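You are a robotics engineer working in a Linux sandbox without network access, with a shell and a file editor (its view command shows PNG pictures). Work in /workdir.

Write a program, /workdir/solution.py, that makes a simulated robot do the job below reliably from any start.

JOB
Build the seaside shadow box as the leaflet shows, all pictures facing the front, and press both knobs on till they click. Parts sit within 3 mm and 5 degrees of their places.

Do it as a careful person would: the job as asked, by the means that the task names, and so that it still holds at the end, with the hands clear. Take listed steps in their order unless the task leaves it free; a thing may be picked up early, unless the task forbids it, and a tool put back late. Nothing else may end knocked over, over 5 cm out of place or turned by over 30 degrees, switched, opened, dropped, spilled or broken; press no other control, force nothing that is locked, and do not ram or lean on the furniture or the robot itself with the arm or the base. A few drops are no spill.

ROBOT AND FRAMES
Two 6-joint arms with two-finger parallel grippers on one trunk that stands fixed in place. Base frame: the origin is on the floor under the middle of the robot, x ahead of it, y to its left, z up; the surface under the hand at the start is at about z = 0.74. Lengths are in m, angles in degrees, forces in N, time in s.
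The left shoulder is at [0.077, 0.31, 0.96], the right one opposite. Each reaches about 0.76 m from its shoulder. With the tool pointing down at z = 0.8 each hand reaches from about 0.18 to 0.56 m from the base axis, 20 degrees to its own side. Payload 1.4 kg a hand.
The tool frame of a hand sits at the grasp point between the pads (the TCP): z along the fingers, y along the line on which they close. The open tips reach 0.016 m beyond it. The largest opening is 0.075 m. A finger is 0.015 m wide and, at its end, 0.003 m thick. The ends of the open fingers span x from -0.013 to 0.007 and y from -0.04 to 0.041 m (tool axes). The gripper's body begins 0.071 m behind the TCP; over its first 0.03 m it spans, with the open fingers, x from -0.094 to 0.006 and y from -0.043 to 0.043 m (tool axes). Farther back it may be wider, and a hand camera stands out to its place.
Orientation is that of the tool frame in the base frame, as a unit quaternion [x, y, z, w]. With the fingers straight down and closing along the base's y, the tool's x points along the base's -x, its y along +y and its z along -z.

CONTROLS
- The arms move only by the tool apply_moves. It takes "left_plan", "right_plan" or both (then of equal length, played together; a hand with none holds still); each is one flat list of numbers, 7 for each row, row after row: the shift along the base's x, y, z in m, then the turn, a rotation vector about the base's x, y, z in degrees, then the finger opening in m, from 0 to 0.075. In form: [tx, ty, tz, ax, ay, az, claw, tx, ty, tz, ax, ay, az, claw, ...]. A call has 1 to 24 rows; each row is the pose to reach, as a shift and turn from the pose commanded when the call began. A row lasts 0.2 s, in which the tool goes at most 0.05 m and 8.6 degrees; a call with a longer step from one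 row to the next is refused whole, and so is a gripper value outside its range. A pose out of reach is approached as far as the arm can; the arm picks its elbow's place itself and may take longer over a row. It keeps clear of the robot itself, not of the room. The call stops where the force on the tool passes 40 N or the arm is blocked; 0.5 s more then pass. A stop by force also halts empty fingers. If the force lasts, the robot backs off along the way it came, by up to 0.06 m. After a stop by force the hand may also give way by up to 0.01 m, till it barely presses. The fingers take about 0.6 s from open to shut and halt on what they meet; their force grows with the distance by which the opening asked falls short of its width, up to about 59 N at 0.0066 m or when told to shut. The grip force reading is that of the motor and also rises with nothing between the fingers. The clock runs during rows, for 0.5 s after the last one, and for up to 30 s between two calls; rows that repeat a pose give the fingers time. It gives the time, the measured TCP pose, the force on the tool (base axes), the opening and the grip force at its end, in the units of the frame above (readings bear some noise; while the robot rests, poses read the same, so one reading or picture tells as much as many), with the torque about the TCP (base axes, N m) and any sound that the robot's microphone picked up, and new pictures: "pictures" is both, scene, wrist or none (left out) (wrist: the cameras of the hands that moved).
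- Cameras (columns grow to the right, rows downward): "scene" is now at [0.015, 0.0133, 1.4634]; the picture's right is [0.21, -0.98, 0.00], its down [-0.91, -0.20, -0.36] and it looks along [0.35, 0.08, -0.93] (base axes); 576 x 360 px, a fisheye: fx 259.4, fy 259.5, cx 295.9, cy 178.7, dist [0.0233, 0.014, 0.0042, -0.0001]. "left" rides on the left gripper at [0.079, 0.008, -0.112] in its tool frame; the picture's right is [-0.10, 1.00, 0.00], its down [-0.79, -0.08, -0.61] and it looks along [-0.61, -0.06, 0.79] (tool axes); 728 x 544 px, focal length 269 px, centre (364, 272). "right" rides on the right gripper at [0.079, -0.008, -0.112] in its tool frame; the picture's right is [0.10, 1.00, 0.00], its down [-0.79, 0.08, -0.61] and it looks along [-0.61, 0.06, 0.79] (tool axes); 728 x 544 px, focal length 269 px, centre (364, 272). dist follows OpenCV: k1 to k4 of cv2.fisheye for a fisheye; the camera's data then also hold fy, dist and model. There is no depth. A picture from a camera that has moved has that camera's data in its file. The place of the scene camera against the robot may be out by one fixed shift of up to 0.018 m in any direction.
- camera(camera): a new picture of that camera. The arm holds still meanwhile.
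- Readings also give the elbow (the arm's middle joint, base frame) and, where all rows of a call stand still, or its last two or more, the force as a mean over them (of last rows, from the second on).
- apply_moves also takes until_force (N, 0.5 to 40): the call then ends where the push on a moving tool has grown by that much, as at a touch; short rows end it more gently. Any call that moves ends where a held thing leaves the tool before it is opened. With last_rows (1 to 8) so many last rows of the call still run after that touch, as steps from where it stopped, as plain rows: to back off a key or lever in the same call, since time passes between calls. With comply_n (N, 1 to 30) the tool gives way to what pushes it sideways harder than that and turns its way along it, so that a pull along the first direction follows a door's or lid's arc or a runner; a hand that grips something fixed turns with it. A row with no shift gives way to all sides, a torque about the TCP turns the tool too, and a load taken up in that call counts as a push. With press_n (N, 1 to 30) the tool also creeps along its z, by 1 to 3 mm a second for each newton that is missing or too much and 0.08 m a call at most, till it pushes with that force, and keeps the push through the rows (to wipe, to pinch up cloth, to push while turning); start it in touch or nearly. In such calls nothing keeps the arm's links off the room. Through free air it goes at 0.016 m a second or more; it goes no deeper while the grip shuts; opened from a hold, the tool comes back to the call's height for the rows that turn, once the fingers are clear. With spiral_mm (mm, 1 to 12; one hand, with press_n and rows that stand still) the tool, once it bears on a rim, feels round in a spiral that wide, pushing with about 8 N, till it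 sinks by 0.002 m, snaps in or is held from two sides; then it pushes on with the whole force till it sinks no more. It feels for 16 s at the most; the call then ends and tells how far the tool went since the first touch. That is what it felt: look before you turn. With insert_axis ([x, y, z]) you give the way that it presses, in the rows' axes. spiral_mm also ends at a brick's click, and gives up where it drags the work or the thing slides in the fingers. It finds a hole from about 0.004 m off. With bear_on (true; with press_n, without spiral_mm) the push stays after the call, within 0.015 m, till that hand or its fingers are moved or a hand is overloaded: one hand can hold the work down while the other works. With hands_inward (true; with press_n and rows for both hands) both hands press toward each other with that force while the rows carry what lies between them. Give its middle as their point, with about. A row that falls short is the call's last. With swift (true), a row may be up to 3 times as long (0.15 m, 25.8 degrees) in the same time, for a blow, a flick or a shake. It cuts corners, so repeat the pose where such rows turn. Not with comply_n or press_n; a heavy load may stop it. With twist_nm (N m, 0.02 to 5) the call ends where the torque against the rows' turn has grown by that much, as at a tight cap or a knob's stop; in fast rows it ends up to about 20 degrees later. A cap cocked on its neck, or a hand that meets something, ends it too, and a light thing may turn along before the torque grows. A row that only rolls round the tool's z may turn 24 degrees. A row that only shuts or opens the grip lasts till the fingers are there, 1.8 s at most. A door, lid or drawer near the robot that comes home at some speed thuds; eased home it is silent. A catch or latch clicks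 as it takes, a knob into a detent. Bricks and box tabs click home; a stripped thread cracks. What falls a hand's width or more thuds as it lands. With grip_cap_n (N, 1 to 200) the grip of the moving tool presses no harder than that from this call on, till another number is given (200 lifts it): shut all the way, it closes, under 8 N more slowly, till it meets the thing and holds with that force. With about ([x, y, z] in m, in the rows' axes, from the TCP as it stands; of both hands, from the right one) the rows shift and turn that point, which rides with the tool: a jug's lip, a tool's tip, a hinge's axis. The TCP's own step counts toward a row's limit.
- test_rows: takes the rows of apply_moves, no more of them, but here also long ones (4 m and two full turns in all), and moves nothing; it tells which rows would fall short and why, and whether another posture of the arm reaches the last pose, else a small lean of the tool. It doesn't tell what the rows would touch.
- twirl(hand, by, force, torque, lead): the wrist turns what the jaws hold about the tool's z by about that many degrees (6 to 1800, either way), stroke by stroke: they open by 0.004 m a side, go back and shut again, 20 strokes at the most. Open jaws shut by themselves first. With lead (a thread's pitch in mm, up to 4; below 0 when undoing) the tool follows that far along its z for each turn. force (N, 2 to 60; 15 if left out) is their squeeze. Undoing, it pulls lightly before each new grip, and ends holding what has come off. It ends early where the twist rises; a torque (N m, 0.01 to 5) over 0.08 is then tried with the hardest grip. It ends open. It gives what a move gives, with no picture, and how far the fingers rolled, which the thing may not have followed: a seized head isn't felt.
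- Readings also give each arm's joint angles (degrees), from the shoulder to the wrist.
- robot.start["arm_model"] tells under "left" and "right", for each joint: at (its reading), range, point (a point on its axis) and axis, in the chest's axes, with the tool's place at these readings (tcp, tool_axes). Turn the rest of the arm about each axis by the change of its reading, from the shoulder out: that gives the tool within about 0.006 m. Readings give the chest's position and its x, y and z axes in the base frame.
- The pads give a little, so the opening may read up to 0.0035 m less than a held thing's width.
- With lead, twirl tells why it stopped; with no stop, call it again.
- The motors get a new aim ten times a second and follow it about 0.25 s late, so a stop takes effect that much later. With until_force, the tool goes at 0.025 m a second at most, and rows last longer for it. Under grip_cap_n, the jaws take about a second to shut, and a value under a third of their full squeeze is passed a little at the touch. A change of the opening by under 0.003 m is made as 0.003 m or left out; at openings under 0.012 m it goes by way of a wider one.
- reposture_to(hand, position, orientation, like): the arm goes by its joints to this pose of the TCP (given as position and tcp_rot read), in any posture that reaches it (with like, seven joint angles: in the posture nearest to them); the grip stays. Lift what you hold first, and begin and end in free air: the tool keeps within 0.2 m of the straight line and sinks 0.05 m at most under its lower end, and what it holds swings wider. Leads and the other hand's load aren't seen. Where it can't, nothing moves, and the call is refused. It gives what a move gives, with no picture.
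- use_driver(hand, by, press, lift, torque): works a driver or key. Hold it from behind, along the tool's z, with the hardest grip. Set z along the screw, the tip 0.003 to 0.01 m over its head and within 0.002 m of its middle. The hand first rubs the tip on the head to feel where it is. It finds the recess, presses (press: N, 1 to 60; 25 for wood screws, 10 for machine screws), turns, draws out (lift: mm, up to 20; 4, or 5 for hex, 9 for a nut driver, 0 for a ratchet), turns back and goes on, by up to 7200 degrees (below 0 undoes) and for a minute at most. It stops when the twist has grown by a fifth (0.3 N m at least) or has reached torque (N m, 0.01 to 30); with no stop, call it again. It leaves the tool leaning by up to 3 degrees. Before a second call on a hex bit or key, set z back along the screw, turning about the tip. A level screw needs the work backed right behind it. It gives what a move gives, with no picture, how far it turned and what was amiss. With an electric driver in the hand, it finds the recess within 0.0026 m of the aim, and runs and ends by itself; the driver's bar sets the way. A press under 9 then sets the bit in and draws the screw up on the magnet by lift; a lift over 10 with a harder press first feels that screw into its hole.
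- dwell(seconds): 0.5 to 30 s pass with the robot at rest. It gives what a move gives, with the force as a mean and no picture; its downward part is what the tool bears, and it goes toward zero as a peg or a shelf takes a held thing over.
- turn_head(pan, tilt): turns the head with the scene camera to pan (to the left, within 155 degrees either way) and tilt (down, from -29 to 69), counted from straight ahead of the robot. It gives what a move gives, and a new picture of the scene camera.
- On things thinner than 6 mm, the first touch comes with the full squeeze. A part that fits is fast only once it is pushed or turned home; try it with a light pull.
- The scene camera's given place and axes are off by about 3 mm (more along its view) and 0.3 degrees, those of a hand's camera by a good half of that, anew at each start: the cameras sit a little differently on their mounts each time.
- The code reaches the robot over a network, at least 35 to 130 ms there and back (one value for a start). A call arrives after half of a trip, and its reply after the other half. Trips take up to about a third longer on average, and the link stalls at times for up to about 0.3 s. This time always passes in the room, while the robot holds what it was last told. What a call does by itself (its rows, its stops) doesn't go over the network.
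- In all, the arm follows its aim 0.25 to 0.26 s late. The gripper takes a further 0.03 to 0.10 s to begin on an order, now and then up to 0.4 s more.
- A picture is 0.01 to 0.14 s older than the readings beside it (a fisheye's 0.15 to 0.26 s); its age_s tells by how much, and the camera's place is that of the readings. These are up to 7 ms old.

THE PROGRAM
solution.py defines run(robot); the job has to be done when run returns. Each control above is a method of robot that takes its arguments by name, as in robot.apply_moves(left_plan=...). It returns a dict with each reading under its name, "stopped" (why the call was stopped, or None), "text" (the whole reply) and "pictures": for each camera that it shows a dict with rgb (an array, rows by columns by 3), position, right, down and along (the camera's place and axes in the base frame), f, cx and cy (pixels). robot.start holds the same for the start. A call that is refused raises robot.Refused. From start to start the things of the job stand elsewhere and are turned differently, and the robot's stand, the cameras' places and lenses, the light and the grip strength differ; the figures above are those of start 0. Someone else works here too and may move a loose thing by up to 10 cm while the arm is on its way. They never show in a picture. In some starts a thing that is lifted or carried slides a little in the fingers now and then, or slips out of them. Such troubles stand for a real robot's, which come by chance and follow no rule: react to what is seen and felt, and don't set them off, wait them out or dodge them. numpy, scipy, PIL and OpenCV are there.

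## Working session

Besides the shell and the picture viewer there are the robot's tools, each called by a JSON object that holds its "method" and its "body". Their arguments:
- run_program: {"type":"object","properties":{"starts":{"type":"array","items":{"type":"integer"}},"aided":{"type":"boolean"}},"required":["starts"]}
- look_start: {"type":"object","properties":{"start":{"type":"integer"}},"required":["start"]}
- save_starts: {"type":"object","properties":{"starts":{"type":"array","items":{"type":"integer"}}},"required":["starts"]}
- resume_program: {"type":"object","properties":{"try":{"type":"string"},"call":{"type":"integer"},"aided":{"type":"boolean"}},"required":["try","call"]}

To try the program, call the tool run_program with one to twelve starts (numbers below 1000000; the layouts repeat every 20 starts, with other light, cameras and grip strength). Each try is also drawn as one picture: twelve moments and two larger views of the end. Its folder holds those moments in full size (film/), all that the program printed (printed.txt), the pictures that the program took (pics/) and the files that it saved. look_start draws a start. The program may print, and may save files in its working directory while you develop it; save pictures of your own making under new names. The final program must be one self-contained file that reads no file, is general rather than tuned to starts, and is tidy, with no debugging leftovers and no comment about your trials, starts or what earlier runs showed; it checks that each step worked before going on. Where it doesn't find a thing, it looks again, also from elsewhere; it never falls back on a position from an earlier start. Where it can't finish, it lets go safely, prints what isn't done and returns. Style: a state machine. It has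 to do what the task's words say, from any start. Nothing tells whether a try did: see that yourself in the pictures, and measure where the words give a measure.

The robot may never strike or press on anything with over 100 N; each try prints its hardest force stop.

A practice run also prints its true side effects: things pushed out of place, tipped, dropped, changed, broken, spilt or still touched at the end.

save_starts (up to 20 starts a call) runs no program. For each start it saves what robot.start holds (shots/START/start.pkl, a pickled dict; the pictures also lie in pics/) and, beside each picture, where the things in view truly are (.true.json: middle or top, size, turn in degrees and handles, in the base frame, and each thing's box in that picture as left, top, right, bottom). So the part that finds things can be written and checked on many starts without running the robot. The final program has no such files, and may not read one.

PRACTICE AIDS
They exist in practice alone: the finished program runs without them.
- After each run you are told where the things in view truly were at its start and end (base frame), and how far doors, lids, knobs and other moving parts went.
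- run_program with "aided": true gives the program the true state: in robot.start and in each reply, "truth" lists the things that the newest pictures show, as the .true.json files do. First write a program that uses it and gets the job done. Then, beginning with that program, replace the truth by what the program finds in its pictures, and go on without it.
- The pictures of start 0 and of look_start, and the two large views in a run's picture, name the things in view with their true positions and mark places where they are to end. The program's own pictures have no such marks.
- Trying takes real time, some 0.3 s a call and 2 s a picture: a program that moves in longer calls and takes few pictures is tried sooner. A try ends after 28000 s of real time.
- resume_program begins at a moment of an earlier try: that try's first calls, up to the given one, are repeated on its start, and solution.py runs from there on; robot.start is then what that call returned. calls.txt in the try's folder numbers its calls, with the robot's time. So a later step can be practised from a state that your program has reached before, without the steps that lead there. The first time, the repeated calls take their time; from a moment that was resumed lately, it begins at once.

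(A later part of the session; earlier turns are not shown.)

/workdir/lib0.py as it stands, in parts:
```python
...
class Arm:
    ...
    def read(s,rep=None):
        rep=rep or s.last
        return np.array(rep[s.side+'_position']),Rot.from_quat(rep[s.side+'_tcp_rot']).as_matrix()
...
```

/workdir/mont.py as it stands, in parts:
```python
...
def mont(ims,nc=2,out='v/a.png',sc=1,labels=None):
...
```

View /workdir/v/a.png

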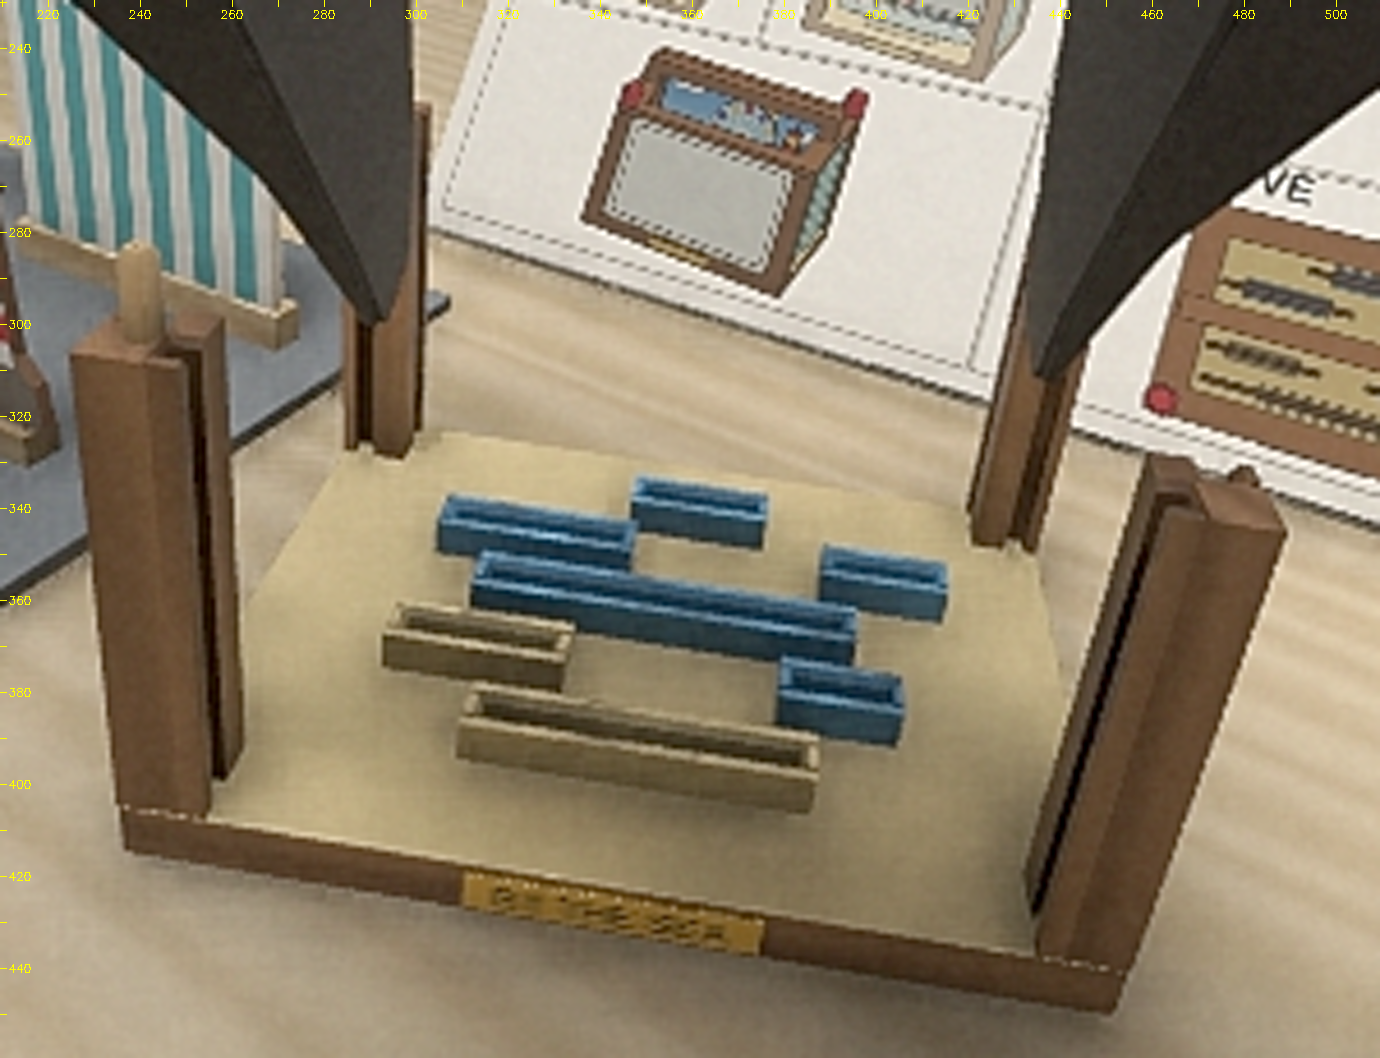

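```bash
cd /workdir; cat > dev/click_box.py <<'E'
import sys;sys.path.insert(0,'.')
from lib0 import *
from scipy.optimize import least_squares
np.set_printoptions(precision=2,suppress=True,linewidth=200)
names=['surf','hut','boat','wave','pier','light','wheel']
f4=lambda X,Y:(210+X/4.6-.5,230+Y/4.6-.5)
f6=lambda X,Y:(270+X/4.5-.5,260+Y/4.5-.5)
f6b=lambda X,Y:(95+X/4.2-.5,400+(Y-855)/4.2-.5)
f6c=lambda X,Y:(400+(X-756)/5.4-.5,455+(Y-855)/5.4-.5)
S4=dict(surf=[(456,757),(813,813),(457,729),(472,687)],hut=[(382,665),(562,692),(383,636),(397,604)],boat=[(777,730),(899,747),(779,697),(782,657)],wave=[(471,605),(855,667),(472,578),(482,552)],pier=[(438,551),(632,578),(438,522),(447,494)],light=[(818,605),(944,623),(820,575),(824,546)],wheel=[(631,530),(764,549),(631,500),(636,476)])
S6=dict(surf=[(76,522),(153,530),(197,141),(246,145)],hut=[(273,233),(335,240),(320,60),(366,65)],wave=[(309,617),(383,627),(395,127),(452,131)],boat=[(168,664),(247,673),(212,490),(283,496)],pier=[(473,303),(537,312),(503,81),(558,86)],wheel=[(566,507),(637,515),(582,303),(648,310)],light=[(426,816),(505,826),(452,584),(526,592)])
def obs(x):
    F,H,P,a,sh,sw=x[12:18];s=x[18:].reshape(7,3)
    A=[((-88,-62,0),f4(123,851)),((88,-62,0),f4(1113,1015)),((-88,-62,F),f4(117,806)),((88,-62,F),f4(1128,971)),((-88,-62,H),f4(72,353)),((88,-62,H),f4(1287,533)),((-88+P,-62,F),f4(210,819)),((88-P,-62,F),f4(1036,956)),((-88+P,-62+P,F),f4(245,749)),((-88+P,62-P,F),f4(404,459)),((88-P,62-P,F),f4(972,545)),((88,62-P,F),f4(1036,554)),((-88,62-P,F),f4(344,448)),((-88+a,-62+a,119.5),f4(140,245))]
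    B=[((88,-62,H),f6b(49,1192)),((88-P,-62+P,H),f6b(365,981)),((88-P,-62+P,F),f6b(701,1038)),((88-P,-62,H),f6b(184,947)),((88,-62+P,H),f6b(262,1233)),((88,-62+P,F),f6b(665,1172)),((88-P,62-P,F),f6c(828,932)),((88-P,62-P,H),f6c(1088,975)),((88,62-P,F),f6c(820,1118)),((88-P,62,H),f6c(1370,1025)),((88-a,62-a,119.5),f6c(1392,1262))]
    for n,(x0,x1,y) in zip(names,s):
        y0,y1=y-sw/2,y+sw/2
        A+=list(zip([(x0,y0,F),(x1,y0,F),(x0,y0,F+sh),(x0,y1,F+sh)],[f4(*p) for p in S4[n]]))
        B+=list(zip([(x1,y0,F+sh),(x1,y1,F+sh),(x0,y0,F+sh),(x0,y1,F+sh)],[f6(*p) for p in S6[n]]))
    return A,B
Kc=np.array([[269.3,0,363],[0,269.3,271],[0,0,1]])
def res(x):
    r=[]
    for O,c in zip(obs(x),(x[:6],x[6:12])):
        X=np.array([o[0] for o in O],float);U=np.array([o[1] for o in O])
        r.append((cv2.projectPoints(X,c[:3],c[3:],Kc,None)[0][:,0]-U).ravel())
    return np.concatenate(r)
x=np.r_[np.zeros(12),10,100,16,6,8,10,np.array([[-40,40,-36],[-60,-20,-18],[20,50,-18],[-45,45,0],[-60,-15,18],[35,65,18],[-15,15,36]]).ravel()].astype(float)
for k,O in enumerate(obs(x)):
    _,r,t=cv2.solvePnP(np.array([o[0] for o in O],float),np.array([o[1] for o in O]),Kc,None,flags=cv2.SOLVEPNP_SQPNP);x[6*k:6*k+6]=np.r_[r.ravel(),t.ravel()]
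s=least_squares(res,x,loss='soft_l1',f_scale=.5);x=s.x
print(np.sqrt(np.mean(s.fun**2)),np.abs(s.fun).max());print('F,H,P,a,sh,sw',x[12:18])
for n,v in zip(names,x[18:].reshape(7,3)):print(n,v,'c',(v[0]+v[1])/2,'len',v[1]-v[0])
def back(uv,z,c=x[6:12]):
    R=cv2.Rodrigues(c[:3])[0];o=-R.T@c[3:];d=R.T@np.linalg.solve(Kc,[*uv,1]);return o+d*(z-o[2])/d[2]
H=x[13]
for p in[(207,953),(146,1012),(155,1027),(250,1043),(280,968),(330,1080),(245,1073),(186,1219),(209,1190),(265,1200)]:print(p,back(f6b(*p),H))
for p in[(1210,997),(1208,1148),(1100,1133),(1338,1020),(1105,1310),(1193,1323),(1355,1215),(1432,1300)]:print(p,back(f6c(*p),H if p[0]<1350 else 119.5))
for p in[(284,965),(258,1023),(200,1017),(268,1092),(238,1163),(292,1174),(312,1100)]:print('in',p,back(f6b(*p),H-2),back(f6b(*p),H-3))
for p in[(645,1104),(660,1145),(652,1125)]:print('bot',p,back(f6b(*p),x[12]))
for p in[(468,614),(496,617),(483,800),(453,797)]:print('slot',p,back(f6(*p),x[12]),back(f6(*p),x[12]+x[16]-1.5))
E
python3 dev/click_box.py
```

```text
0.5155324520745684 2.219707331662022
F,H,P,a,sh,sw [ 12.17 104.    15.83   7.39   8.05  10.55]
surf [-34.05  33.24 -35.63] c -0.4052480158405878 len 67.28474273420434
hut [-54.76 -17.74 -16.6 ] c -36.25278394883435 len 37.022882948475036
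boat [ 25.67  49.91 -16.8 ] c 37.789484464051974 len 24.237152817452387
wave [-41.83  41.23   1.27] c -0.2995987061096592 len 83.06836591481476
pier [-54.68  -9.69  19.21] c -32.18758195838741 len 44.987251001360924
light [33.77 62.71 20.99] c 48.23839646366216 len 28.935269872966145
wheel [-12.51  20.58  36.87] c 4.035135599659826 len 33.09710965900739
(207, 953) [ 72.19 -59.87 104.  ]
(146, 1012) [ 76.62 -62.17 104.  ]
(155, 1027) [ 77.45 -60.85 104.  ]
(250, 1043) [ 77.4  -52.94 104.  ]
(280, 968) [ 72.35 -53.48 104.  ]
(330, 1080) [ 78.77 -45.54 104.  ]
(245, 1073) [ 79.26 -52.2  104.  ]
(186, 1219) [ 88.01 -51.32 104.  ]
(209, 1190) [ 86.24 -50.68 104.  ]
(265, 1200) [ 86.21 -46.32 104.  ]
(1210, 997) [ 72.13  53.14 104.  ]
(1208, 1148) [ 78.87  52.27 104.  ]
(1100, 1133) [ 79.05  46.42 104.  ]
(1338, 1020) [ 72.18  60.3  104.  ]
(1105, 1310) [ 86.18  46.17 104.  ]
(1193, 1323) [ 86.05  50.7  104.  ]
(1355, 1215) [ 79.3  53.1 119.5]
(1432, 1300) [ 81.74  56.06 119.5 ]
in (284, 965) [ 72.12 -54.56 102.  ] [ 72.12 -55.2  101.  ]
in (258, 1023) [ 76.17 -54.35 102.  ] [ 76.21 -54.99 101.  ]
in (200, 1017) [ 76.43 -59.15 102.  ] [ 76.47 -59.83 101.  ]
in (268, 1092) [ 80.29 -50.99 102.  ] [ 80.37 -51.59 101.  ]
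in (238, 1163) [ 84.71 -50.71 102.  ] [ 84.83 -51.32 101.  ]
in (292, 1174) [ 84.77 -46.34 102.  ] [ 84.89 -46.9  101.  ]
in (312, 1100) [ 80.29 -47.35 102.  ] [ 80.37 -47.92 101.  ]
bot (645, 1104) [ 81.18 -51.71  12.17]
bot (660, 1145) [ 85.4  -47.85  12.17]
bot (652, 1125) [ 83.37 -49.81  12.17]
slot (468, 614) [36.19 18.58 12.17] [37.37 18.43 18.72]
slot (496, 617) [36.01 22.79 12.17] [37.2  22.49 18.72]
slot (483, 800) [59.52 23.42 12.17] [59.93 23.11 18.72]
slot (453, 797) [59.75 19.25 12.17] [60.15 19.08 18.72]
```

```bash
cd /workdir; cat > dev/truth.py <<'E'
import json,numpy as np
def truth(s):
    th={}
    for c in ('scene','right','left'):
        for t in json.load(open(f'/workdir/shots/{s}/pics/000_{c}.true.json'))['things']:
            th[(t['name'],tuple(t['centre']))]=t
    return [t for k,t in sorted(th.items())]
E
python3 - <<'E'
import sys;sys.path.insert(0,'dev')
from truth import *
np.set_printoptions(precision=2,suppress=True,linewidth=200)
import collections
D=collections.defaultdict(list)
for s in range(20):
    T=truth(s);g={t['name']:t for t in T}
    sides=sorted([t for t in T if t['name'].startswith('striped')],key=lambda t:-t['centre'][1])
    g['sideL'],g['sideR']=sides
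    names=[n for n in g if 'cutout' in n and 'board' not in n]+['sideL','sideR']
    yaws={g[n]['yaw'] for n in names}
    # yaw from wave/boat & surf/hut rows
    c=lambda n:np.array(g[n]['centre'][:2])*1000
    e=(c('boat cutout')-c('wave cutout'))+(c('beach hut cutout')-c('surf cutout'))+(c('lighthouse cutout')-c('pier cutout'))+c('sideR')-c('sideL');e/=np.linalg.norm(e)
    M=np.array([e,[-e[1],e[0]]]);o=np.mean([c(n) for n in names],0)
    for n in names+['cutout board']:
        if n in g:D[n].append(M@(c(n)-o))
    print(s,yaws,round(np.degrees(np.arctan2(e[1],e[0])),1),g['sky panel']['yaw'],g['clear pane']['yaw'],end=' ')
    if 'panel board' in g:
        a=np.radians(g['panel board']['yaw']);M=np.array([[np.cos(a),np.sin(a)],[-np.sin(a),np.cos(a)]])
        for n in('sky panel','clear pane'):D[n].append(M@(c(n)-c('panel board')))
        print([M@(np.array(t['centre'][:2])*1000-c('panel board')) for t in T if 'knob' in t['name'] or 'top' in t['name']],end='')
    print()
b=np.mean(D['cutout board'],0)
for n,v in D.items():print(n,np.mean(v,0)-(b if n not in('sky panel','clear pane') else 0),np.std(v,0),len(v))
E
```

```text
0 {-92.0} -91.5 -91.0 -91.0 
1 {-92.0} -91.8 -83.0 -83.0 [array([104.38, -85.36]), array([ 95.34, -35.89]), array([-55.67, -67.72])]
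2 {-88.0} -88.2 -92.0 -92.0 
3 {-89.0} -88.8 -92.0 -92.0 [array([111.06, -57.16]), array([122.24,  -4.74]), array([-37.55, -99.37])]
4 {-91.0} -91.2 -91.0 -91.0 [array([104.5 , -85.19]), array([105.37, -20.16]), array([ -92.12, -108.62])]
5 {-91.0} -90.5 -84.0 -84.0 
6 {-88.0} -87.7 -88.0 -88.0 [array([125.3 , -79.42]), array([117.78, -37.13]), array([-51.11, -88.27])]
7 {-87.0} -87.2 -83.0 -83.0 
8 {-92.0} -92.1 -91.0 -91.0 [array([105.5 , -85.17]), array([85.71, 74.51]), array([-58.56, -83.03])]
9 {-89.0} -89.2 -92.0 -92.0 [array([ 103.74, -105.44]), array([98.91, 61.49]), array([-92.46, -74.27])]
10 {-89.0} -89.2 -88.0 -88.0 [array([104.07, -85.68]), array([86.92, 24.98]), array([-106.07,  -57.33])]
11 {-86.0} -85.8 -88.0 -88.0 [array([ 92.09, -56.25]), array([107.04,  85.32]), array([-74.33, -65.45])]
12 {-88.0} -88.0 -93.0 -93.0 [array([104.63, -85.64]), array([122.03, -35.66]), array([ -98.73, -103.31])]
13 {-87.0} -87.3 -91.0 -91.0 [array([105.49, -84.17]), array([88.85,  9.55]), array([ -67.17, -105.19])]
14 {-92.0} -92.3 -88.0 -88.0 
15 {-87.0} -87.0 -90.0 -90.0 [array([ 86., -78.]), array([88., 76.]), array([-86., -83.])]
16 {-94.0} -94.0 -93.0 -93.0 [array([ 85.66, -29.56]), array([87.36, 14.59]), array([-28.87, -60.59])]
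17 {-96.0} -95.9 -85.0 -85.0 [array([98.77, 27.5 ]), array([111.85,  96.62]), array([-45.74, -75.3 ])]
18 {-94.0} -94.3 -81.0 -81.0 [array([ 97.14, -57.91]), array([113.03,  10.45]), array([-61.08, -91.57])]
19 {-90.0} -90.4 -92.0 -92.0 [array([ 93.96, -25.74]), array([106.8 ,  64.77]), array([-104.32,  -78.69])]
beach hut cutout [  84.99 -105.2 ] [0.29 0.16] 20
big wheel cutout [15.11 10.02] [0.28 0.24] 20
boat cutout [ 84.92 -50.14] [0.25 0.16] 20
lighthouse cutout [95.1   9.85] [0.26 0.25] 20
pier cutout [-74.83  10.03] [0.27 0.3 ] 20
surf cutout [ -62.02 -105.22] [0.33 0.2 ] 20
wave cutout [-62.09 -50.21] [0.32 0.15] 20
sideL [-65.83  84.87] [0.28 0.2 ] 20
sideR [66.16 84.96] [0.36 0.24] 20
cutout board [0. 0.] [0.35 0.33] 5
sky panel [-29.85 115.17] [0.75 0.54] 15
clear pane [-29.81  60.13] [0.39 0.52] 15
```

```bash
cd /workdir; mkdir -p src; cat > src/10_geometry.py <<'E'
# ---------------------------------------------------------------------------
# Poses (4 x 4 matrices; lengths in m, angles in degrees unless said otherwise)
# ---------------------------------------------------------------------------
MM = 0.001


def rotation(vector):
    """Rotation matrix of a rotation vector in radians."""
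    return cv2.Rodrigues(np.asarray(vector, float))[0]


def rotation_vector(matrix):
    """Rotation vector, in radians, of a rotation matrix."""
    return Rotation.from_matrix(matrix[:3, :3]).as_rotvec()


def pose(position=(0, 0, 0), matrix=None):
    result = np.eye(4)
    result[:3, 3] = position
    if matrix is not None:
        result[:3, :3] = matrix
    return result


def shift(x=0.0, y=0.0, z=0.0):
    return pose((x, y, z))


def turn(axis, degrees):
    return pose(matrix=rotation(np.radians(degrees) * np.eye(3)["xyz".index(axis)]))


def inverse(T):
    return pose(-T[:3, :3].T @ T[:3, 3], T[:3, :3].T)


def apply(T, points):
    return np.asarray(points, float) @ T[:3, :3].T + T[:3, 3]


def nudge(step):
    """The pose of a small step: three shifts, then a rotation vector in radians."""
    return pose(step[:3], rotation(step[3:]))


def step_of(T):
    return np.r_[T[:3, 3], rotation_vector(T)]


def cross_matrix(v):
    return np.array([[0, -v[2], v[1]], [v[2], 0, -v[0]], [-v[1], v[0], 0.0]])


def adjoint(T):
    """Carries a small step from the frame T into the frame that T is given in."""
    result = np.zeros((6, 6))
    result[:3, :3] = result[3:, 3:] = T[:3, :3]
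    result[:3, 3:] = cross_matrix(T[:3, 3]) @ T[:3, :3]
    return result


def heading(T):
    return np.degrees(np.arctan2(T[1, 0], T[0, 0]))


def tilt(T):
    return np.degrees(np.arccos(np.clip(T[2, 2], -1, 1)))


def wrap(degrees, period=360):
    return (degrees + period / 2) % period - period / 2


def blend(A, B, share):
    """The pose that share of the way from A to B."""
    arc = rotation_vector(B[:3, :3] @ A[:3, :3].T)
    return pose(A[:3, 3] + share * (B[:3, 3] - A[:3, 3]), rotation(share * arc) @ A[:3, :3])


def gap(A, B):
    """Distance (m) and angle (degrees) between two poses."""
    return (np.linalg.norm(A[:3, 3] - B[:3, 3]),
            np.degrees(np.linalg.norm(rotation_vector(A[:3, :3].T @ B[:3, :3]))))


E
cat > src/20_render.py <<'E'
# ---------------------------------------------------------------------------
# Meshes and a small renderer
# ---------------------------------------------------------------------------
class Mesh:
    """Convex, flat-coloured faces. Sizes are given in mm and kept in m."""

    def __init__(self):
        self.faces, self.colours, self.normals, self.shades = [], [], [], []

    def face(self, corners, colour, outward, shade=None):
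        corners = np.array(corners, float) * MM
        normal = np.cross(corners - corners.mean(0), np.roll(corners, -1, 0) - corners.mean(0)).sum(0)
        size = np.linalg.norm(normal)
        if size > 1e-12:
            self.faces.append(corners)
            self.normals.append(normal / size * (1 if normal @ outward >= 0 else -1))
            self.colours.append(colour)
            self.shades.append(np.nan if shade is None else shade)
        return self

    def loft(self, first, second, colour, ends=(True, True)):
        """The convex solid between two rings of corners. An end may have a colour of its own."""
        first, second = np.array(first, float), np.array(second, float)
        middle = (first.mean(0) + second.mean(0)) / 2
        for k in range(len(first)):
            quad = np.array([first[k - 1], first[k], second[k], second[k - 1]])
            self.face(quad, colour, quad.mean(0) - middle)
        for ring, end in zip((first, second), ends):
            if end:
                self.face(ring, colour if end is True else end, ring.mean(0) - middle)
        return self

    def block(self, xs, ys, zs, colour, top=True):
        ring = [(xs[0], ys[0]), (xs[1], ys[0]), (xs[1], ys[1]), (xs[0], ys[1])]
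        return self.loft([(x, y, zs[0]) for x, y in ring], [(x, y, zs[1]) for x, y in ring], colour, (True, top))

    def drum(self, x, y, zs, radii, colour, top=True):
        rings = [[(x + u, y + v, z) for u, v in disc(0, 0, r)] for z, r in zip(zs, radii)]
        return self.loft(*rings, colour, (False, top))

    def add(self, other, T=np.eye(4)):
        self.faces += [apply(T, face) for face in other.faces]
        self.normals += [T[:3, :3] @ normal for normal in other.normals]
        self.colours += other.colours
        self.shades += other.shades
        return self

    def packed(self):
        if getattr(self, "count", None) != len(self.faces):
            self.count = len(self.faces)
            self.corners = np.vstack(self.faces)
            self.starts = np.cumsum([0] + [len(face) for face in self.faces])
            self.table = np.array(self.normals), np.array(self.colours, float), np.array(self.shades)
        return self


def disc(x, y, radius, count=16):
    angles = np.arange(count) * 2 * np.pi / count
    return np.c_[x + radius * np.cos(angles), y + radius * np.sin(angles)]


class Lens:
    """A pinhole camera's focal length, centre and picture size, in pixels."""

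    def __init__(self, f, cx, cy, width, height):
        self.f, self.cx, self.cy, self.width, self.height = f, cx, cy, width, height

    def project(self, points):
        points = np.atleast_2d(points)
        return points[:, :2] / np.maximum(points[:, 2:], 1e-3) * self.f + (self.cx, self.cy)

    def rays(self, pixels):
        pixels = np.atleast_2d(pixels)
        return np.c_[(pixels - (self.cx, self.cy)) / self.f, np.ones(len(pixels))]

    def scaled(self, factor):
        return Lens(self.f * factor, (self.cx + 0.5) * factor - 0.5, (self.cy + 0.5) * factor - 0.5,
                    int(self.width * factor), int(self.height * factor))

    def cropped(self, x0, y0, x1, y1):
        return Lens(self.f, self.cx - x0, self.cy - y0, x1 - x0, y1 - y0)


def clip_near(corners, near=0.012):
    kept = []
    for a, b in zip(corners, np.roll(corners, -1, 0)):
        if a[2] >= near:
            kept.append(a)
        if (a[2] >= near) != (b[2] >= near):
            kept.append(a + (b - a) * (near - a[2]) / (b[2] - a[2]))
    return np.array(kept)


def render(items, camera, lens, fine=2):
    """Draws (mesh, pose) items from a camera pose, fine times oversampled.

    Gives the colour picture, and for each of its pixels the nearest item within it
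    (-1 for the table) and that item's inverse depth.
    """
    big = lens.scaled(fine)
    nearness = np.zeros((big.height, big.width), np.float32)
    index = np.zeros(nearness.shape, np.int32)
    xs = ((np.arange(big.width) - big.cx) / big.f).astype(np.float32)
    ys = ((np.arange(big.height) - big.cy) / big.f).astype(np.float32)
    palette, owners = [np.array([TABLE_COLOUR], float)], [-1]
    to_camera = inverse(camera)
    for number, (mesh, T) in enumerate(items):
        normals, colours, shades = mesh.packed().table
        upward = np.clip(normals @ T[2, :3], 0, 1)
        palette.append(colours * np.where(np.isnan(shades), 0.66 + 0.34 * upward, shades)[:, None])
        local = to_camera @ T
        points = apply(local, mesh.corners)
        normals = normals @ local[:3, :3].T
        firsts = mesh.starts[:-1]
        offsets = (normals * points[firsts]).sum(1)
        pixels = big.project(points)
        low, high = np.minimum.reduceat(pixels, firsts), np.maximum.reduceat(pixels, firsts)
        closest = np.minimum.reduceat(points[:, 2], firsts)
        inside = (high >= 0).all(1) & (low < (big.width, big.height)).all(1)
        ahead = np.maximum.reduceat(points[:, 2], firsts) > 0.012
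        for k in np.flatnonzero((offsets < -1e-6) & ahead & (inside | (closest < 0.012))):
            span = slice(mesh.starts[k], mesh.starts[k + 1])
            outline = pixels[span] if closest[k] >= 0.012 else big.project(clip_near(points[span]))
            x0, y0 = np.maximum(np.ceil(outline.min(0)), 0).astype(int)
            x1, y1 = np.minimum(np.floor(outline.max(0)) + 1, (big.width, big.height)).astype(int)
            if x1 <= x0 or y1 <= y0:
                continue
            following = np.concatenate([outline[1:], outline[:1]])
            rise = following[:, 1] - outline[:, 1]
            along = (np.arange(y0, y1)[:, None] - outline[:, 1]) / np.where(rise == 0, 1e-12, rise)
            crossing = outline[:, 0] + along * (following[:, 0] - outline[:, 0])
            met = (along >= 0) & (along <= 1)
            left = np.where(met, crossing, 1e9).min(1).astype(np.float32)[:, None]
            right = np.where(met, crossing, -1e9).max(1).astype(np.float32)[:, None]
            columns = np.arange(x0, x1, dtype=np.float32)
            a, b, c = (normals[k] / offsets[k]).astype(np.float32)
            here = (a * xs[x0:x1] + c) + (b * ys[y0:y1])[:, None]
            window = nearness[y0:y1, x0:x1]
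            wins = (columns >= left) & (columns <= right) & (here > window)
            np.copyto(window, here, where=wins)
            np.copyto(index[y0:y1, x0:x1], len(owners) + k, where=wins)
        owners += [number] * len(offsets)
    size = (lens.width, lens.height)
    colour = cv2.resize(np.take(np.vstack(palette).astype(np.uint8), index, 0), size, interpolation=cv2.INTER_AREA)
    middle = slice(fine // 2, None, fine)
    return colour, np.take(np.array(owners, np.int16), index[middle, middle]), nearness[middle, middle]


E
cat > src/30_track.py <<'E'
# ---------------------------------------------------------------------------
# Comparing a rendered view with a real picture
# ---------------------------------------------------------------------------
CHANNELS = np.array([[0.33, 0.45, 0.22], [1.5, -1.5, 0.0], [-0.6, -0.6, 1.2]], np.float32)


def features(rgb, blur=0.7):
    """Log brightness and two log colour ratios: steps in them hardly depend on the light."""
    return cv2.transform(np.log(cv2.GaussianBlur(rgb.astype(np.float32), (0, 0), blur) + 14), CHANNELS)


def gradients(image):
    return (cv2.Sobel(image, cv2.CV_32F, 1, 0, scale=0.125), cv2.Sobel(image, cv2.CV_32F, 0, 1, scale=0.125))


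def sample(image, x, y):
    return cv2.remap(image, x.astype(np.float32), y.astype(np.float32), cv2.INTER_LINEAR,
                     borderMode=cv2.BORDER_REPLICATE)


class Picture:
    """A pinhole picture, with its features at full, half and quarter size."""

    def __init__(self, rgb, lens):
        self.rgb, self.lens, self.levels = rgb, lens, {}

    def level(self, shrink):
        if shrink not in self.levels:
            lens = self.lens.scaled(1 / shrink)
            whole = self.rgb[:lens.height * shrink, :lens.width * shrink]
            small = cv2.resize(whole, (lens.width, lens.height), interpolation=cv2.INTER_AREA)
            self.levels[shrink] = lens, features(small)
        return self.levels[shrink]


def window_round(items, camera, lens, margin):
    """The part of the picture in which the items lie, or None."""
    points = np.vstack([apply(inverse(camera) @ T, mesh.packed().corners) for mesh, T in items])
    if points[:, 2].max() < 0.02:
        return None
    pixels = lens.project(points)
    x0, y0 = np.maximum(pixels.min(0) - margin, 0).astype(int)
    x1, y1 = np.minimum(pixels.max(0) + margin, (lens.width, lens.height)).astype(int)
    return (x0, y0, x1, y1) if min(x1 - x0, y1 - y0) > 8 else None


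class Edges:
    """Points on the edges of a rendered view, and how well the picture matches them when shifted.

    targets are the items whose edges count, others only stand in front or behind, and
    nothing near the screens (the hand's own fingers) is used.
    """
    STEP = 0.5

    def __init__(self, picture, camera, targets, others=(), screens=(), shrink=1, reach=4, most=500):
        lens, real = picture.level(shrink)
        self.count, self.scale = 0, shrink
        window = window_round(targets, camera, lens, 8)
        if window is None:
            return
        crop = lens.cropped(*window)
        colour, owner, nearness = render([*targets, *others, *screens], camera, crop, 2 if shrink < 4 else 3)
        drawn = features(colour)
        gx, gy = gradients(drawn)
        xx, xy, yy = (np.einsum("ijk,ijk->ij", a, b) for a, b in ((gx, gx), (gx, gy), (gy, gy)))
        strength = np.sqrt(xx + yy)
        usable = strength > 0.045
        if screens:
            hidden = (owner >= len(targets) + len(others)).astype(np.uint8)
            usable &= cv2.dilate(hidden, disc_kernel(max(2, 6 // shrink))) == 0
        usable[:4] = usable[-4:] = usable[:, :4] = usable[:, -4:] = False
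        v, u = np.nonzero(usable)
        if not len(u):
            return
        angle = 0.5 * np.arctan2(2 * xy[v, u], xx[v, u] - yy[v, u])
        normal = np.c_[np.cos(angle), np.sin(angle)]
        across = np.rint(normal).astype(int)
        ridge = ((strength[v, u] >= strength[v + across[:, 1], u + across[:, 0]])
                 & (strength[v, u] > strength[v - across[:, 1], u - across[:, 0]]))
        u, v, normal = u[ridge], v[ridge], normal[ridge]
        around = np.array([(0, 0), (1, 0), (-1, 0), (0, 1), (0, -1), (1, 1), (1, -1), (-1, 1), (-1, -1)])
        us, vs = u[:, None] + around[:, 0], v[:, None] + around[:, 1]
        pick = np.arange(len(u)), nearness[vs, us].argmax(1)
        item, near = owner[vs, us][pick], nearness[vs, us][pick]
        chosen = []
        for number in range(len(targets)):
            own = np.flatnonzero(item == number)
            chosen.append(own[np.random.default_rng(0).permutation(len(own))[:most]])
        chosen = np.concatenate(chosen)
        self.count = len(chosen)
        if not self.count:
            return
        self.item, self.normal = item[chosen], normal[chosen]
        local = np.c_[u, v][chosen].astype(float)
        self.pixel = local + window[:2]
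        self.point = crop.rays(local) / near[chosen, None]
        self.focal = lens.f
        self.shifts = np.arange(-reach, reach + 0.01, self.STEP)
        self._match(drawn, local, real, reach)

    def _slopes(self, image, pixels, half):
        """The change of the features across each edge, smoothed along it."""
        steps = np.arange(-half - self.STEP, half + self.STEP + 0.01, self.STEP)
        nx, ny = self.normal[:, :1], self.normal[:, 1:]
        values = sum(sample(image, pixels[:, :1] + nx * steps - ny * side, pixels[:, 1:] + ny * steps + nx * side)
                     for side in (-1.2, 0, 1.2)) / 3
        return (values[:, 2:] - values[:, :-2]) / (2 * self.STEP)

    def _match(self, drawn, local, real, reach, half=3.0):
        taper = np.exp(-0.5 * (np.arange(-half, half + 0.01, self.STEP) / 2.0) ** 2).astype(np.float32)
        wanted, seen = self._slopes(drawn, local, half), self._slopes(real, self.pixel, half + reach)
        windows = np.lib.stride_tricks.sliding_window_view(seen, len(taper), 1)
        product = np.einsum("nsct,ntc->ns", windows, wanted * taper[:, None])
        energy = np.lib.stride_tricks.sliding_window_view((seen ** 2).sum(2), len(taper), 1) @ taper
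        self.contrast = np.sqrt((wanted ** 2).sum(2) @ taper)
        floor = (0.22 * self.contrast[:, None]) ** 2 + 0.035 ** 2
        self.score = product / (self.contrast[:, None] * np.sqrt(energy + floor))
        self.wanted = wanted * taper[:, None], wanted

    def slopes(self):
        """How far each edge point moves across its edge, in pixels, for a step in the camera's frame."""
        x, y, z = self.point.T
        nx, ny = self.normal.T
        by_shift = self.focal * np.c_[nx / z, ny / z, -(nx * x + ny * y) / z ** 2]
        return np.c_[by_shift, np.cross(self.point, by_shift)]

    def peaks(self, expected, spread):
        """For each point, the best match near the expected shift: its shift and its score."""
        rows = np.arange(self.count)
        inner = self.score[:, 1:-1]
        summit = (inner >= self.score[:, :-2]) & (inner > self.score[:, 2:])
        merit = np.where(summit, inner - 0.15 * ((self.shifts[1:-1] - expected[:, None]) / spread) ** 2, -1e9)
        best = merit.argmax(1) + 1
        before, at, after = (self.score[rows, best + k] for k in (-1, 0, 1))
        fraction = np.clip(0.5 * (after - before) / np.maximum(2 * at - before - after, 1e-6), -1, 1)
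        return self.shifts[best] + fraction * self.STEP, np.where(summit.any(1), at, 0)

    def solve(self, slopes, prior, start):
        """The step that best lays the edges on the picture, given a prior (information, mean 0).

        slopes holds each point's movement for a unit of each unknown, and start is the step
        that the rendering already contains. Gives the whole step, the information that the
        picture adds, and each point's agreement from 0 to 1.
        """
        step = np.zeros(len(start))
        spread = max(self.shifts[-1] * 0.6, 1.0)
        share = 1 / (0.45 ** 2 * 6)
        for _ in range(9):
            expected = slopes @ step
            found, score = self.peaks(expected, spread)
            agreement = np.clip((score - 0.3) / 0.4, 0, 1) / (1 + ((found - expected) / (0.8 * spread)) ** 2) ** 2
            weighted = slopes * (agreement * share * np.minimum(self.contrast / 0.3, 1))[:, None]
            information = weighted.T @ slopes
            step = np.linalg.solve(information + prior, weighted.T @ found - prior @ start)
            spread = max(spread * 0.7, 0.9)
        agreement = np.clip((score - 0.3) / 0.3, 0, 1) * (np.abs(found - slopes @ step) < 1.2)
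        return start + step, information, agreement


def disc_kernel(radius):
    return cv2.getStructuringElement(cv2.MORPH_ELLIPSE, (2 * radius + 1, 2 * radius + 1))


def direction_field(image):
    """Gradients scaled to about unit length wherever there is an edge."""
    field = np.dstack(gradients(image))
    return field / np.sqrt((field ** 2).sum(2, keepdims=True) + 0.06 ** 2)


def slide(picture, camera, targets, others, screens, reach, shrink=2):
    """Slides a rendered view over the picture by up to reach pixels.

    Gives the best score, the shift in pixels, and the middle of the targets' edges in the
    camera's frame; or None if the targets are not in view.
    """
    lens, real = picture.level(shrink)
    window = window_round(targets, camera, lens, 3)
    if window is None:
        return None
    crop = lens.cropped(*window)
    colour, owner, nearness = render([*targets, *others], camera, crop)
    own = ((owner >= 0) & (owner < len(targets))).astype(np.uint8)
    key = "field", shrink
    if key not in picture.levels:
        field = direction_field(real)
        if screens:
            hidden = (render(screens, camera, lens, 1)[1] >= 0).astype(np.uint8)
            field[cv2.dilate(hidden, disc_kernel(max(2, 6 // shrink))) > 0] = 0
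        picture.levels[key] = field
    template = direction_field(features(colour)) * cv2.dilate(own, disc_kernel(1))[..., None]
    weight = (template ** 2).sum(2)
    v, u = np.nonzero((weight > 0.3) & (own > 0))
    if len(u) < 8:
        return None
    r = int(np.ceil(reach / shrink))
    x0, y0, x1, y1 = window
    area = np.pad(picture.levels[key], ((r, r), (r, r), (0, 0)))[y0:y1 + 2 * r, x0:x1 + 2 * r]
    scores = sum(cv2.matchTemplate(np.ascontiguousarray(area[..., k:k + 3]),
                                   np.ascontiguousarray(template[..., k:k + 3]), cv2.TM_CCORR) for k in (0, 3))
    _, best, _, place = cv2.minMaxLoc(scores / weight.sum())
    middle = crop.rays([[u.mean(), v.mean()]])[0] / nearness[v, u].mean()
    return best, (np.array(place) - r) * float(shrink), middle


E
cat > src/00_head.py <<'E'
"""Builds the seaside shadow box with two soft arms, guided by the hand cameras."""
import cv2
import numpy as np
from scipy.spatial.transform import Rotation

E
cat > dev/boxmodel.py <<'E'
TABLE_COLOUR=(200,172,130)
WALNUT=(128,82,54);SAND=(200,180,122);SEA=(72,142,190);BEECH=(210,175,125)
def socket(mesh,x,y,z,length,colour,height=8,slot=4.8,wall=2.8,lead=1.3,floor=None):
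    """length: inner length"""
    def ring(grow,zz):
        a,b=length/2+grow,slot/2+grow
        return np.array([(x-a,y-b,zz),(x+a,y-b,zz),(x+a,y+b,zz),(x-a,y+b,zz)])
    rings=[ring(wall,z),ring(wall,z+height),ring(lead,z+height),ring(0,z+height-1.5*lead),ring(0,z+0.05)]
    for k in range(4):
        for j,(a,b) in enumerate(zip(rings,rings[1:])):
            q=np.array([a[k-1],a[k],b[k],b[k-1]]);out=(q.mean(0)-(x,y,0))*(1,1,0);out/=np.linalg.norm(out)
            mesh.face(q,colour,(out,(0,0,1),(0,0,1),-out)[j],(0.6,1,0.92,0.42)[j])
    mesh.face(rings[-1],floor or (120,105,80),(0,0,1),0.7)
def post(P):
    """corner post at +x +y, outer corner at the origin"""
    m=Mesh();F,H,S=P['F'],P['H'],P['S'];g=P['g']/2;c=P['c'];ch=P['ch']
    gy,dx,gx,dy=P['gy'],P['dx'],P['gx'],P['dy']
    def col(x0,x1,y0,y1,lead,dark):
        lo=[(x0,y0),(x1,y0),(x1,y1),(x0,y1)]
        a0,a1,b0,b1=x0+c*lead[0],x1-c*lead[1],y0+c*lead[2],y1-c*lead[3]
        hi=[(a0,b0),(a1,b0),(a1,b1),(a0,b1)]
        outs=[(0,-1,0),(1,0,0),(0,1,0),(-1,0,0)];ds=[dark[2],dark[1],dark[3],dark[0]]
        for k in range(4):
            p,q=lo[k],lo[(k+1)%4];r,s=hi[k],hi[(k+1)%4]
            m.face([(*p,F),(*q,F),(*q,H-ch),(*p,H-ch)],WALNUT,outs[k],0.25 if ds[k] else None)
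            m.face([(*p,H-ch),(*q,H-ch),(*s,H),(*r,H)],WALNUT,outs[k])
        m.face([(*p,H) for p in hi],(165,118,92),(0,0,1))
    col(-dx,0,-dy,0,(1,0,1,0),(1,0,1,0))
    col(-S,-gx-g,-S,-gy-g,(0,1,0,1),(0,1,0,1))
    col(-S,-dx,-gy+g,0,(0,0,1,0),(0,0,1,0))
    col(-gx+g,0,-S,-dy,(1,0,0,0),(1,0,0,0))
    return m
NAMES=['surf','huts','boat','wave','pier','lighthouse','wheel']
P0=dict(F=12,H=104,S=16,g=4.8,c=1.2,ch=2.5,gy=5.2,dx=11.6,gx=5.4,dy=11.6,px=81,py=55,pr=3.4,pt=2.0,ph=119.5,pc=3,sh=8,slot=4.8,wall=2.8,lead=1.3)
for n,(x,y,l) in zip(NAMES,[(0,-36,61),(-36,-17,31),(38,-17,19),(0,1,77),(-32,19,39),(48,21,23),(4,37,27)]):P0[n+'x']=x;P0[n+'y']=y;P0[n+'l']=l
def box_mesh(P):
    m=Mesh().block((-88,88),(-62,62),(0,P['F']),WALNUT,SAND)
    m.face([(-28,-62.1,1),(28,-62.1,1),(28,-62.1,11),(-28,-62.1,11)],(190,145,50),(0,-1,0))
    p=post(P)
    for sx in(-1,1):
        for sy in(-1,1): m.add(p,pose((88*sx*MM,62*sy*MM,0),np.diag([sx,sy,1.])))
    for s in(-1,1):
        m.drum(s*P['px'],s*P['py'],(P['H'],P['ph']-P['pc']),(P['pr'],P['pr']),BEECH,False).drum(s*P['px'],s*P['py'],(P['ph']-P['pc'],P['ph']),(P['pr'],P['pt']),BEECH)
    for n in NAMES: socket(m,P[n+'x'],P[n+'y'],P['F'],P[n+'l'],(205,185,130) if n in('surf','huts') else SEA,P['sh'],P['slot'],P['wall'],P['lead'])
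    return m
def finger_mesh():
    m=Mesh()
    prof=[(16,-1,6,0,3),(-11,-22,7,0,7),(-50,-50,7,0,26),(-71,-94,7,0,26)]
    rings=[[(x0,y0,z),(x1,y0,z),(x1,y1,z),(x0,y1,z)] for z,x0,x1,y0,y1 in [(16,-9,6,0,3)]+prof[1:]]
    for a,b in zip(rings,rings[1:]):m.loft(a,b,(70,70,72))
    return m
FINGER=finger_mesh();PALM=Mesh().block((-94,6),(-48,48),(-120,-60),(70,70,72))
def hand_items(T,w): return [(FINGER,T@shift(y=w/2)),(FINGER,T@shift(y=-w/2)@pose(matrix=np.diag([1,-1,1.]))),(PALM,T)]
E
cat > dev/util.py <<'E'
import sys,pickle,time,glob,os
sys.path.insert(0,'/workdir');sys.path.insert(0,'/workdir/dev')
for f in ['src/00_head.py','src/10_geometry.py','src/20_render.py','src/30_track.py','dev/boxmodel.py']: exec(compile(open('/workdir/'+f).read(),f,'exec'))
from mont import mont,zoom
np.set_printoptions(precision=2,suppress=True,linewidth=200)
def campose(c): return pose(c['position'],Rotation.from_matrix(np.array([c['right'],c['down'],c['along']]).T).as_matrix())
def toolpose(r,s): return pose(r[s+'_position'],Rotation.from_quat(r[s+'_tcp_rot']).as_matrix())
def pic(c): return Picture(c['rgb'],Lens(c['f'],c['cx']-0.5,c['cy']-0.5,728,544))
def aim(camera,middle,px,f):
    a=middle/middle[2];b=a+np.r_[px/f,0];a/=np.linalg.norm(a);b/=np.linalg.norm(b)
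    return camera@pose(matrix=rotation(np.cross(b,a)))
def fitcam(P,cam,mount,targets,others,w,coarse=True,sig=(0.02,0.1),log=False):
    scr=lambda cam:hand_items(cam@inverse(mount),w)
    if coarse:
        best=None
        for a in(-6,-3,0,3,6):
            c=cam@turn('z',a);r=slide(P,c,targets,others,scr(c),50)
            if r and(best is None or r[0]>best[0]):best=(r[0],aim(c,r[2],r[1],P.lens.f))
        if best is None:return None
        cam=best[1]
    prior=np.diag([sig[0]**-2]*3+[sig[1]**-2]*3);x=np.zeros(6);c0=cam
    for shrink,reach in (((4,4),(2,4)) if coarse else ())+((2,3),(1,3),(1,2)):
        E=Edges(P,cam,targets,others,scr(cam),shrink,reach)
        if E.count<10:return None
        x,H,ag=E.solve(-E.slopes(),prior,x);cam=c0@nudge(x)
        if log:print('  ',shrink,E.count,ag.mean().round(2),x[:3]*1000,np.degrees(x[3:]))
    return cam,H,ag,E
def overlay(P,cam,items,s=1):
    lens=P.lens.scaled(s);col,own,near=render(items,cam,lens,2)
    im=cv2.resize(P.rgb,(lens.width,lens.height),interpolation=cv2.INTER_CUBIC)
    e=cv2.Canny(col,30,60)>0;im[e]=(im[e]*0.35+np.array([0,255,0])*0.65).astype(np.uint8);return im
E
cat > dev/t1.py <<'E'
from util import *
o=pickle.load(open('/workdir/runs/005_start2/out.pkl','rb'))
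B=pose((0.378,-0.082,0.74))@turn('z',-69);M=box_mesh(P0);print(len(M.faces))
ims=[];cams={}
for i in range(13):
    r=o[i];c=r['pictures']['right'];P=pic(c);cam=campose(c);T=toolpose(r,'right');mount=inverse(T)@cam
    t=time.time();cam2,H,ag,E=fitcam(P,cam,mount,[(M,B)],[],0.075)
    T2=cam2@inverse(mount);cams[i]=cam2
    print(i,round(time.time()-t,2),E.count,ag.mean().round(2),(T2-T)[:3,3]*1000,np.degrees(rotation_vector(inverse(T)@T2)),np.sqrt(np.diag(np.linalg.inv(H)))*[1e3,1e3,1e3,57,57,57])
    if i in(1,6):
        ims.append(overlay(P,cam2,[(M,B)]+hand_items(T2,0.075),2)[::-1,::-1][400:,60:1160])
        ims.append(render([(M,B)]+hand_items(T2,0.075),cam2,P.lens)[0][::-1,::-1][200:,30:580])
mont([np.hstack([ims[0],np.vstack([ims[1],ims[3]])]),ims[2]],nc=1,out='/workdir/v/a.png')
pickle.dump(cams,open('/workdir/dev/cams.pkl','wb'))
E
cd dev; python3 t1.py
```

```text
336
0 0.17 500 0.89 [ 2.65 -1.98 -4.79] [ 2.68  0.11 -2.09] [0.62 0.35 0.23 0.09 0.13 0.08]
1 0.2 500 0.83 [ 2.27 -3.15 -4.01] [ 2.67  0.15 -2.17] [0.47 0.16 0.1  0.06 0.13 0.09]
2 0.17 500 0.88 [ 2.79 -3.35 -4.26] [ 2.83  0.03 -2.09] [0.61 0.23 0.15 0.06 0.18 0.07]
3 0.14 500 0.87 [ 4.11 -3.47 -3.61] [ 2.57 -0.05 -2.59] [1.06 0.74 0.35 0.18 0.25 0.1 ]
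4 0.13 500 0.98 [ 4.3  -2.98 -3.3 ] [ 2.62  0.25 -2.42] [0.53 0.52 0.24 0.12 0.11 0.08]
5 0.15 500 0.89 [ 3.84 -1.13 -2.59] [ 1.63  2.69 -2.02] [0.45 0.4  0.27 0.1  0.09 0.08]
6 0.19 500 0.87 [ 2.58 -0.09 -2.05] [ 0.57  3.16 -2.31] [0.26 0.17 0.12 0.06 0.07 0.07]
7 0.16 500 0.89 [ 2.43 -0.38 -4.16] [ 2.38  1.45 -2.47] [0.83 0.52 0.24 0.11 0.18 0.08]
8 0.15 500 0.86 [-0.32 -0.86 -6.08] [ 2.38 -1.5  -2.31] [0.86 0.38 0.22 0.1  0.2  0.09]
9 0.14 500 0.9 [-1.65 -0.85 -6.96] [ 0.26 -2.73 -2.38] [0.98 1.47 0.65 0.37 0.21 0.13]
10 0.19 500 0.88 [ 0.39 -2.59 -5.28] [ 0.2  -2.63 -2.09] [0.22 0.12 0.1  0.06 0.06 0.07]
11 0.13 500 0.93 [ 0.16 -0.76 -2.84] [ 2.39  0.55 -2.29] [0.49 0.78 0.7  0.14 0.11 0.08]
12 0.13 500 0.93 [ 0.71  0.04 -1.75] [ 2.69  0.77 -2.33] [0.3  0.4  0.43 0.12 0.07 0.07]
```

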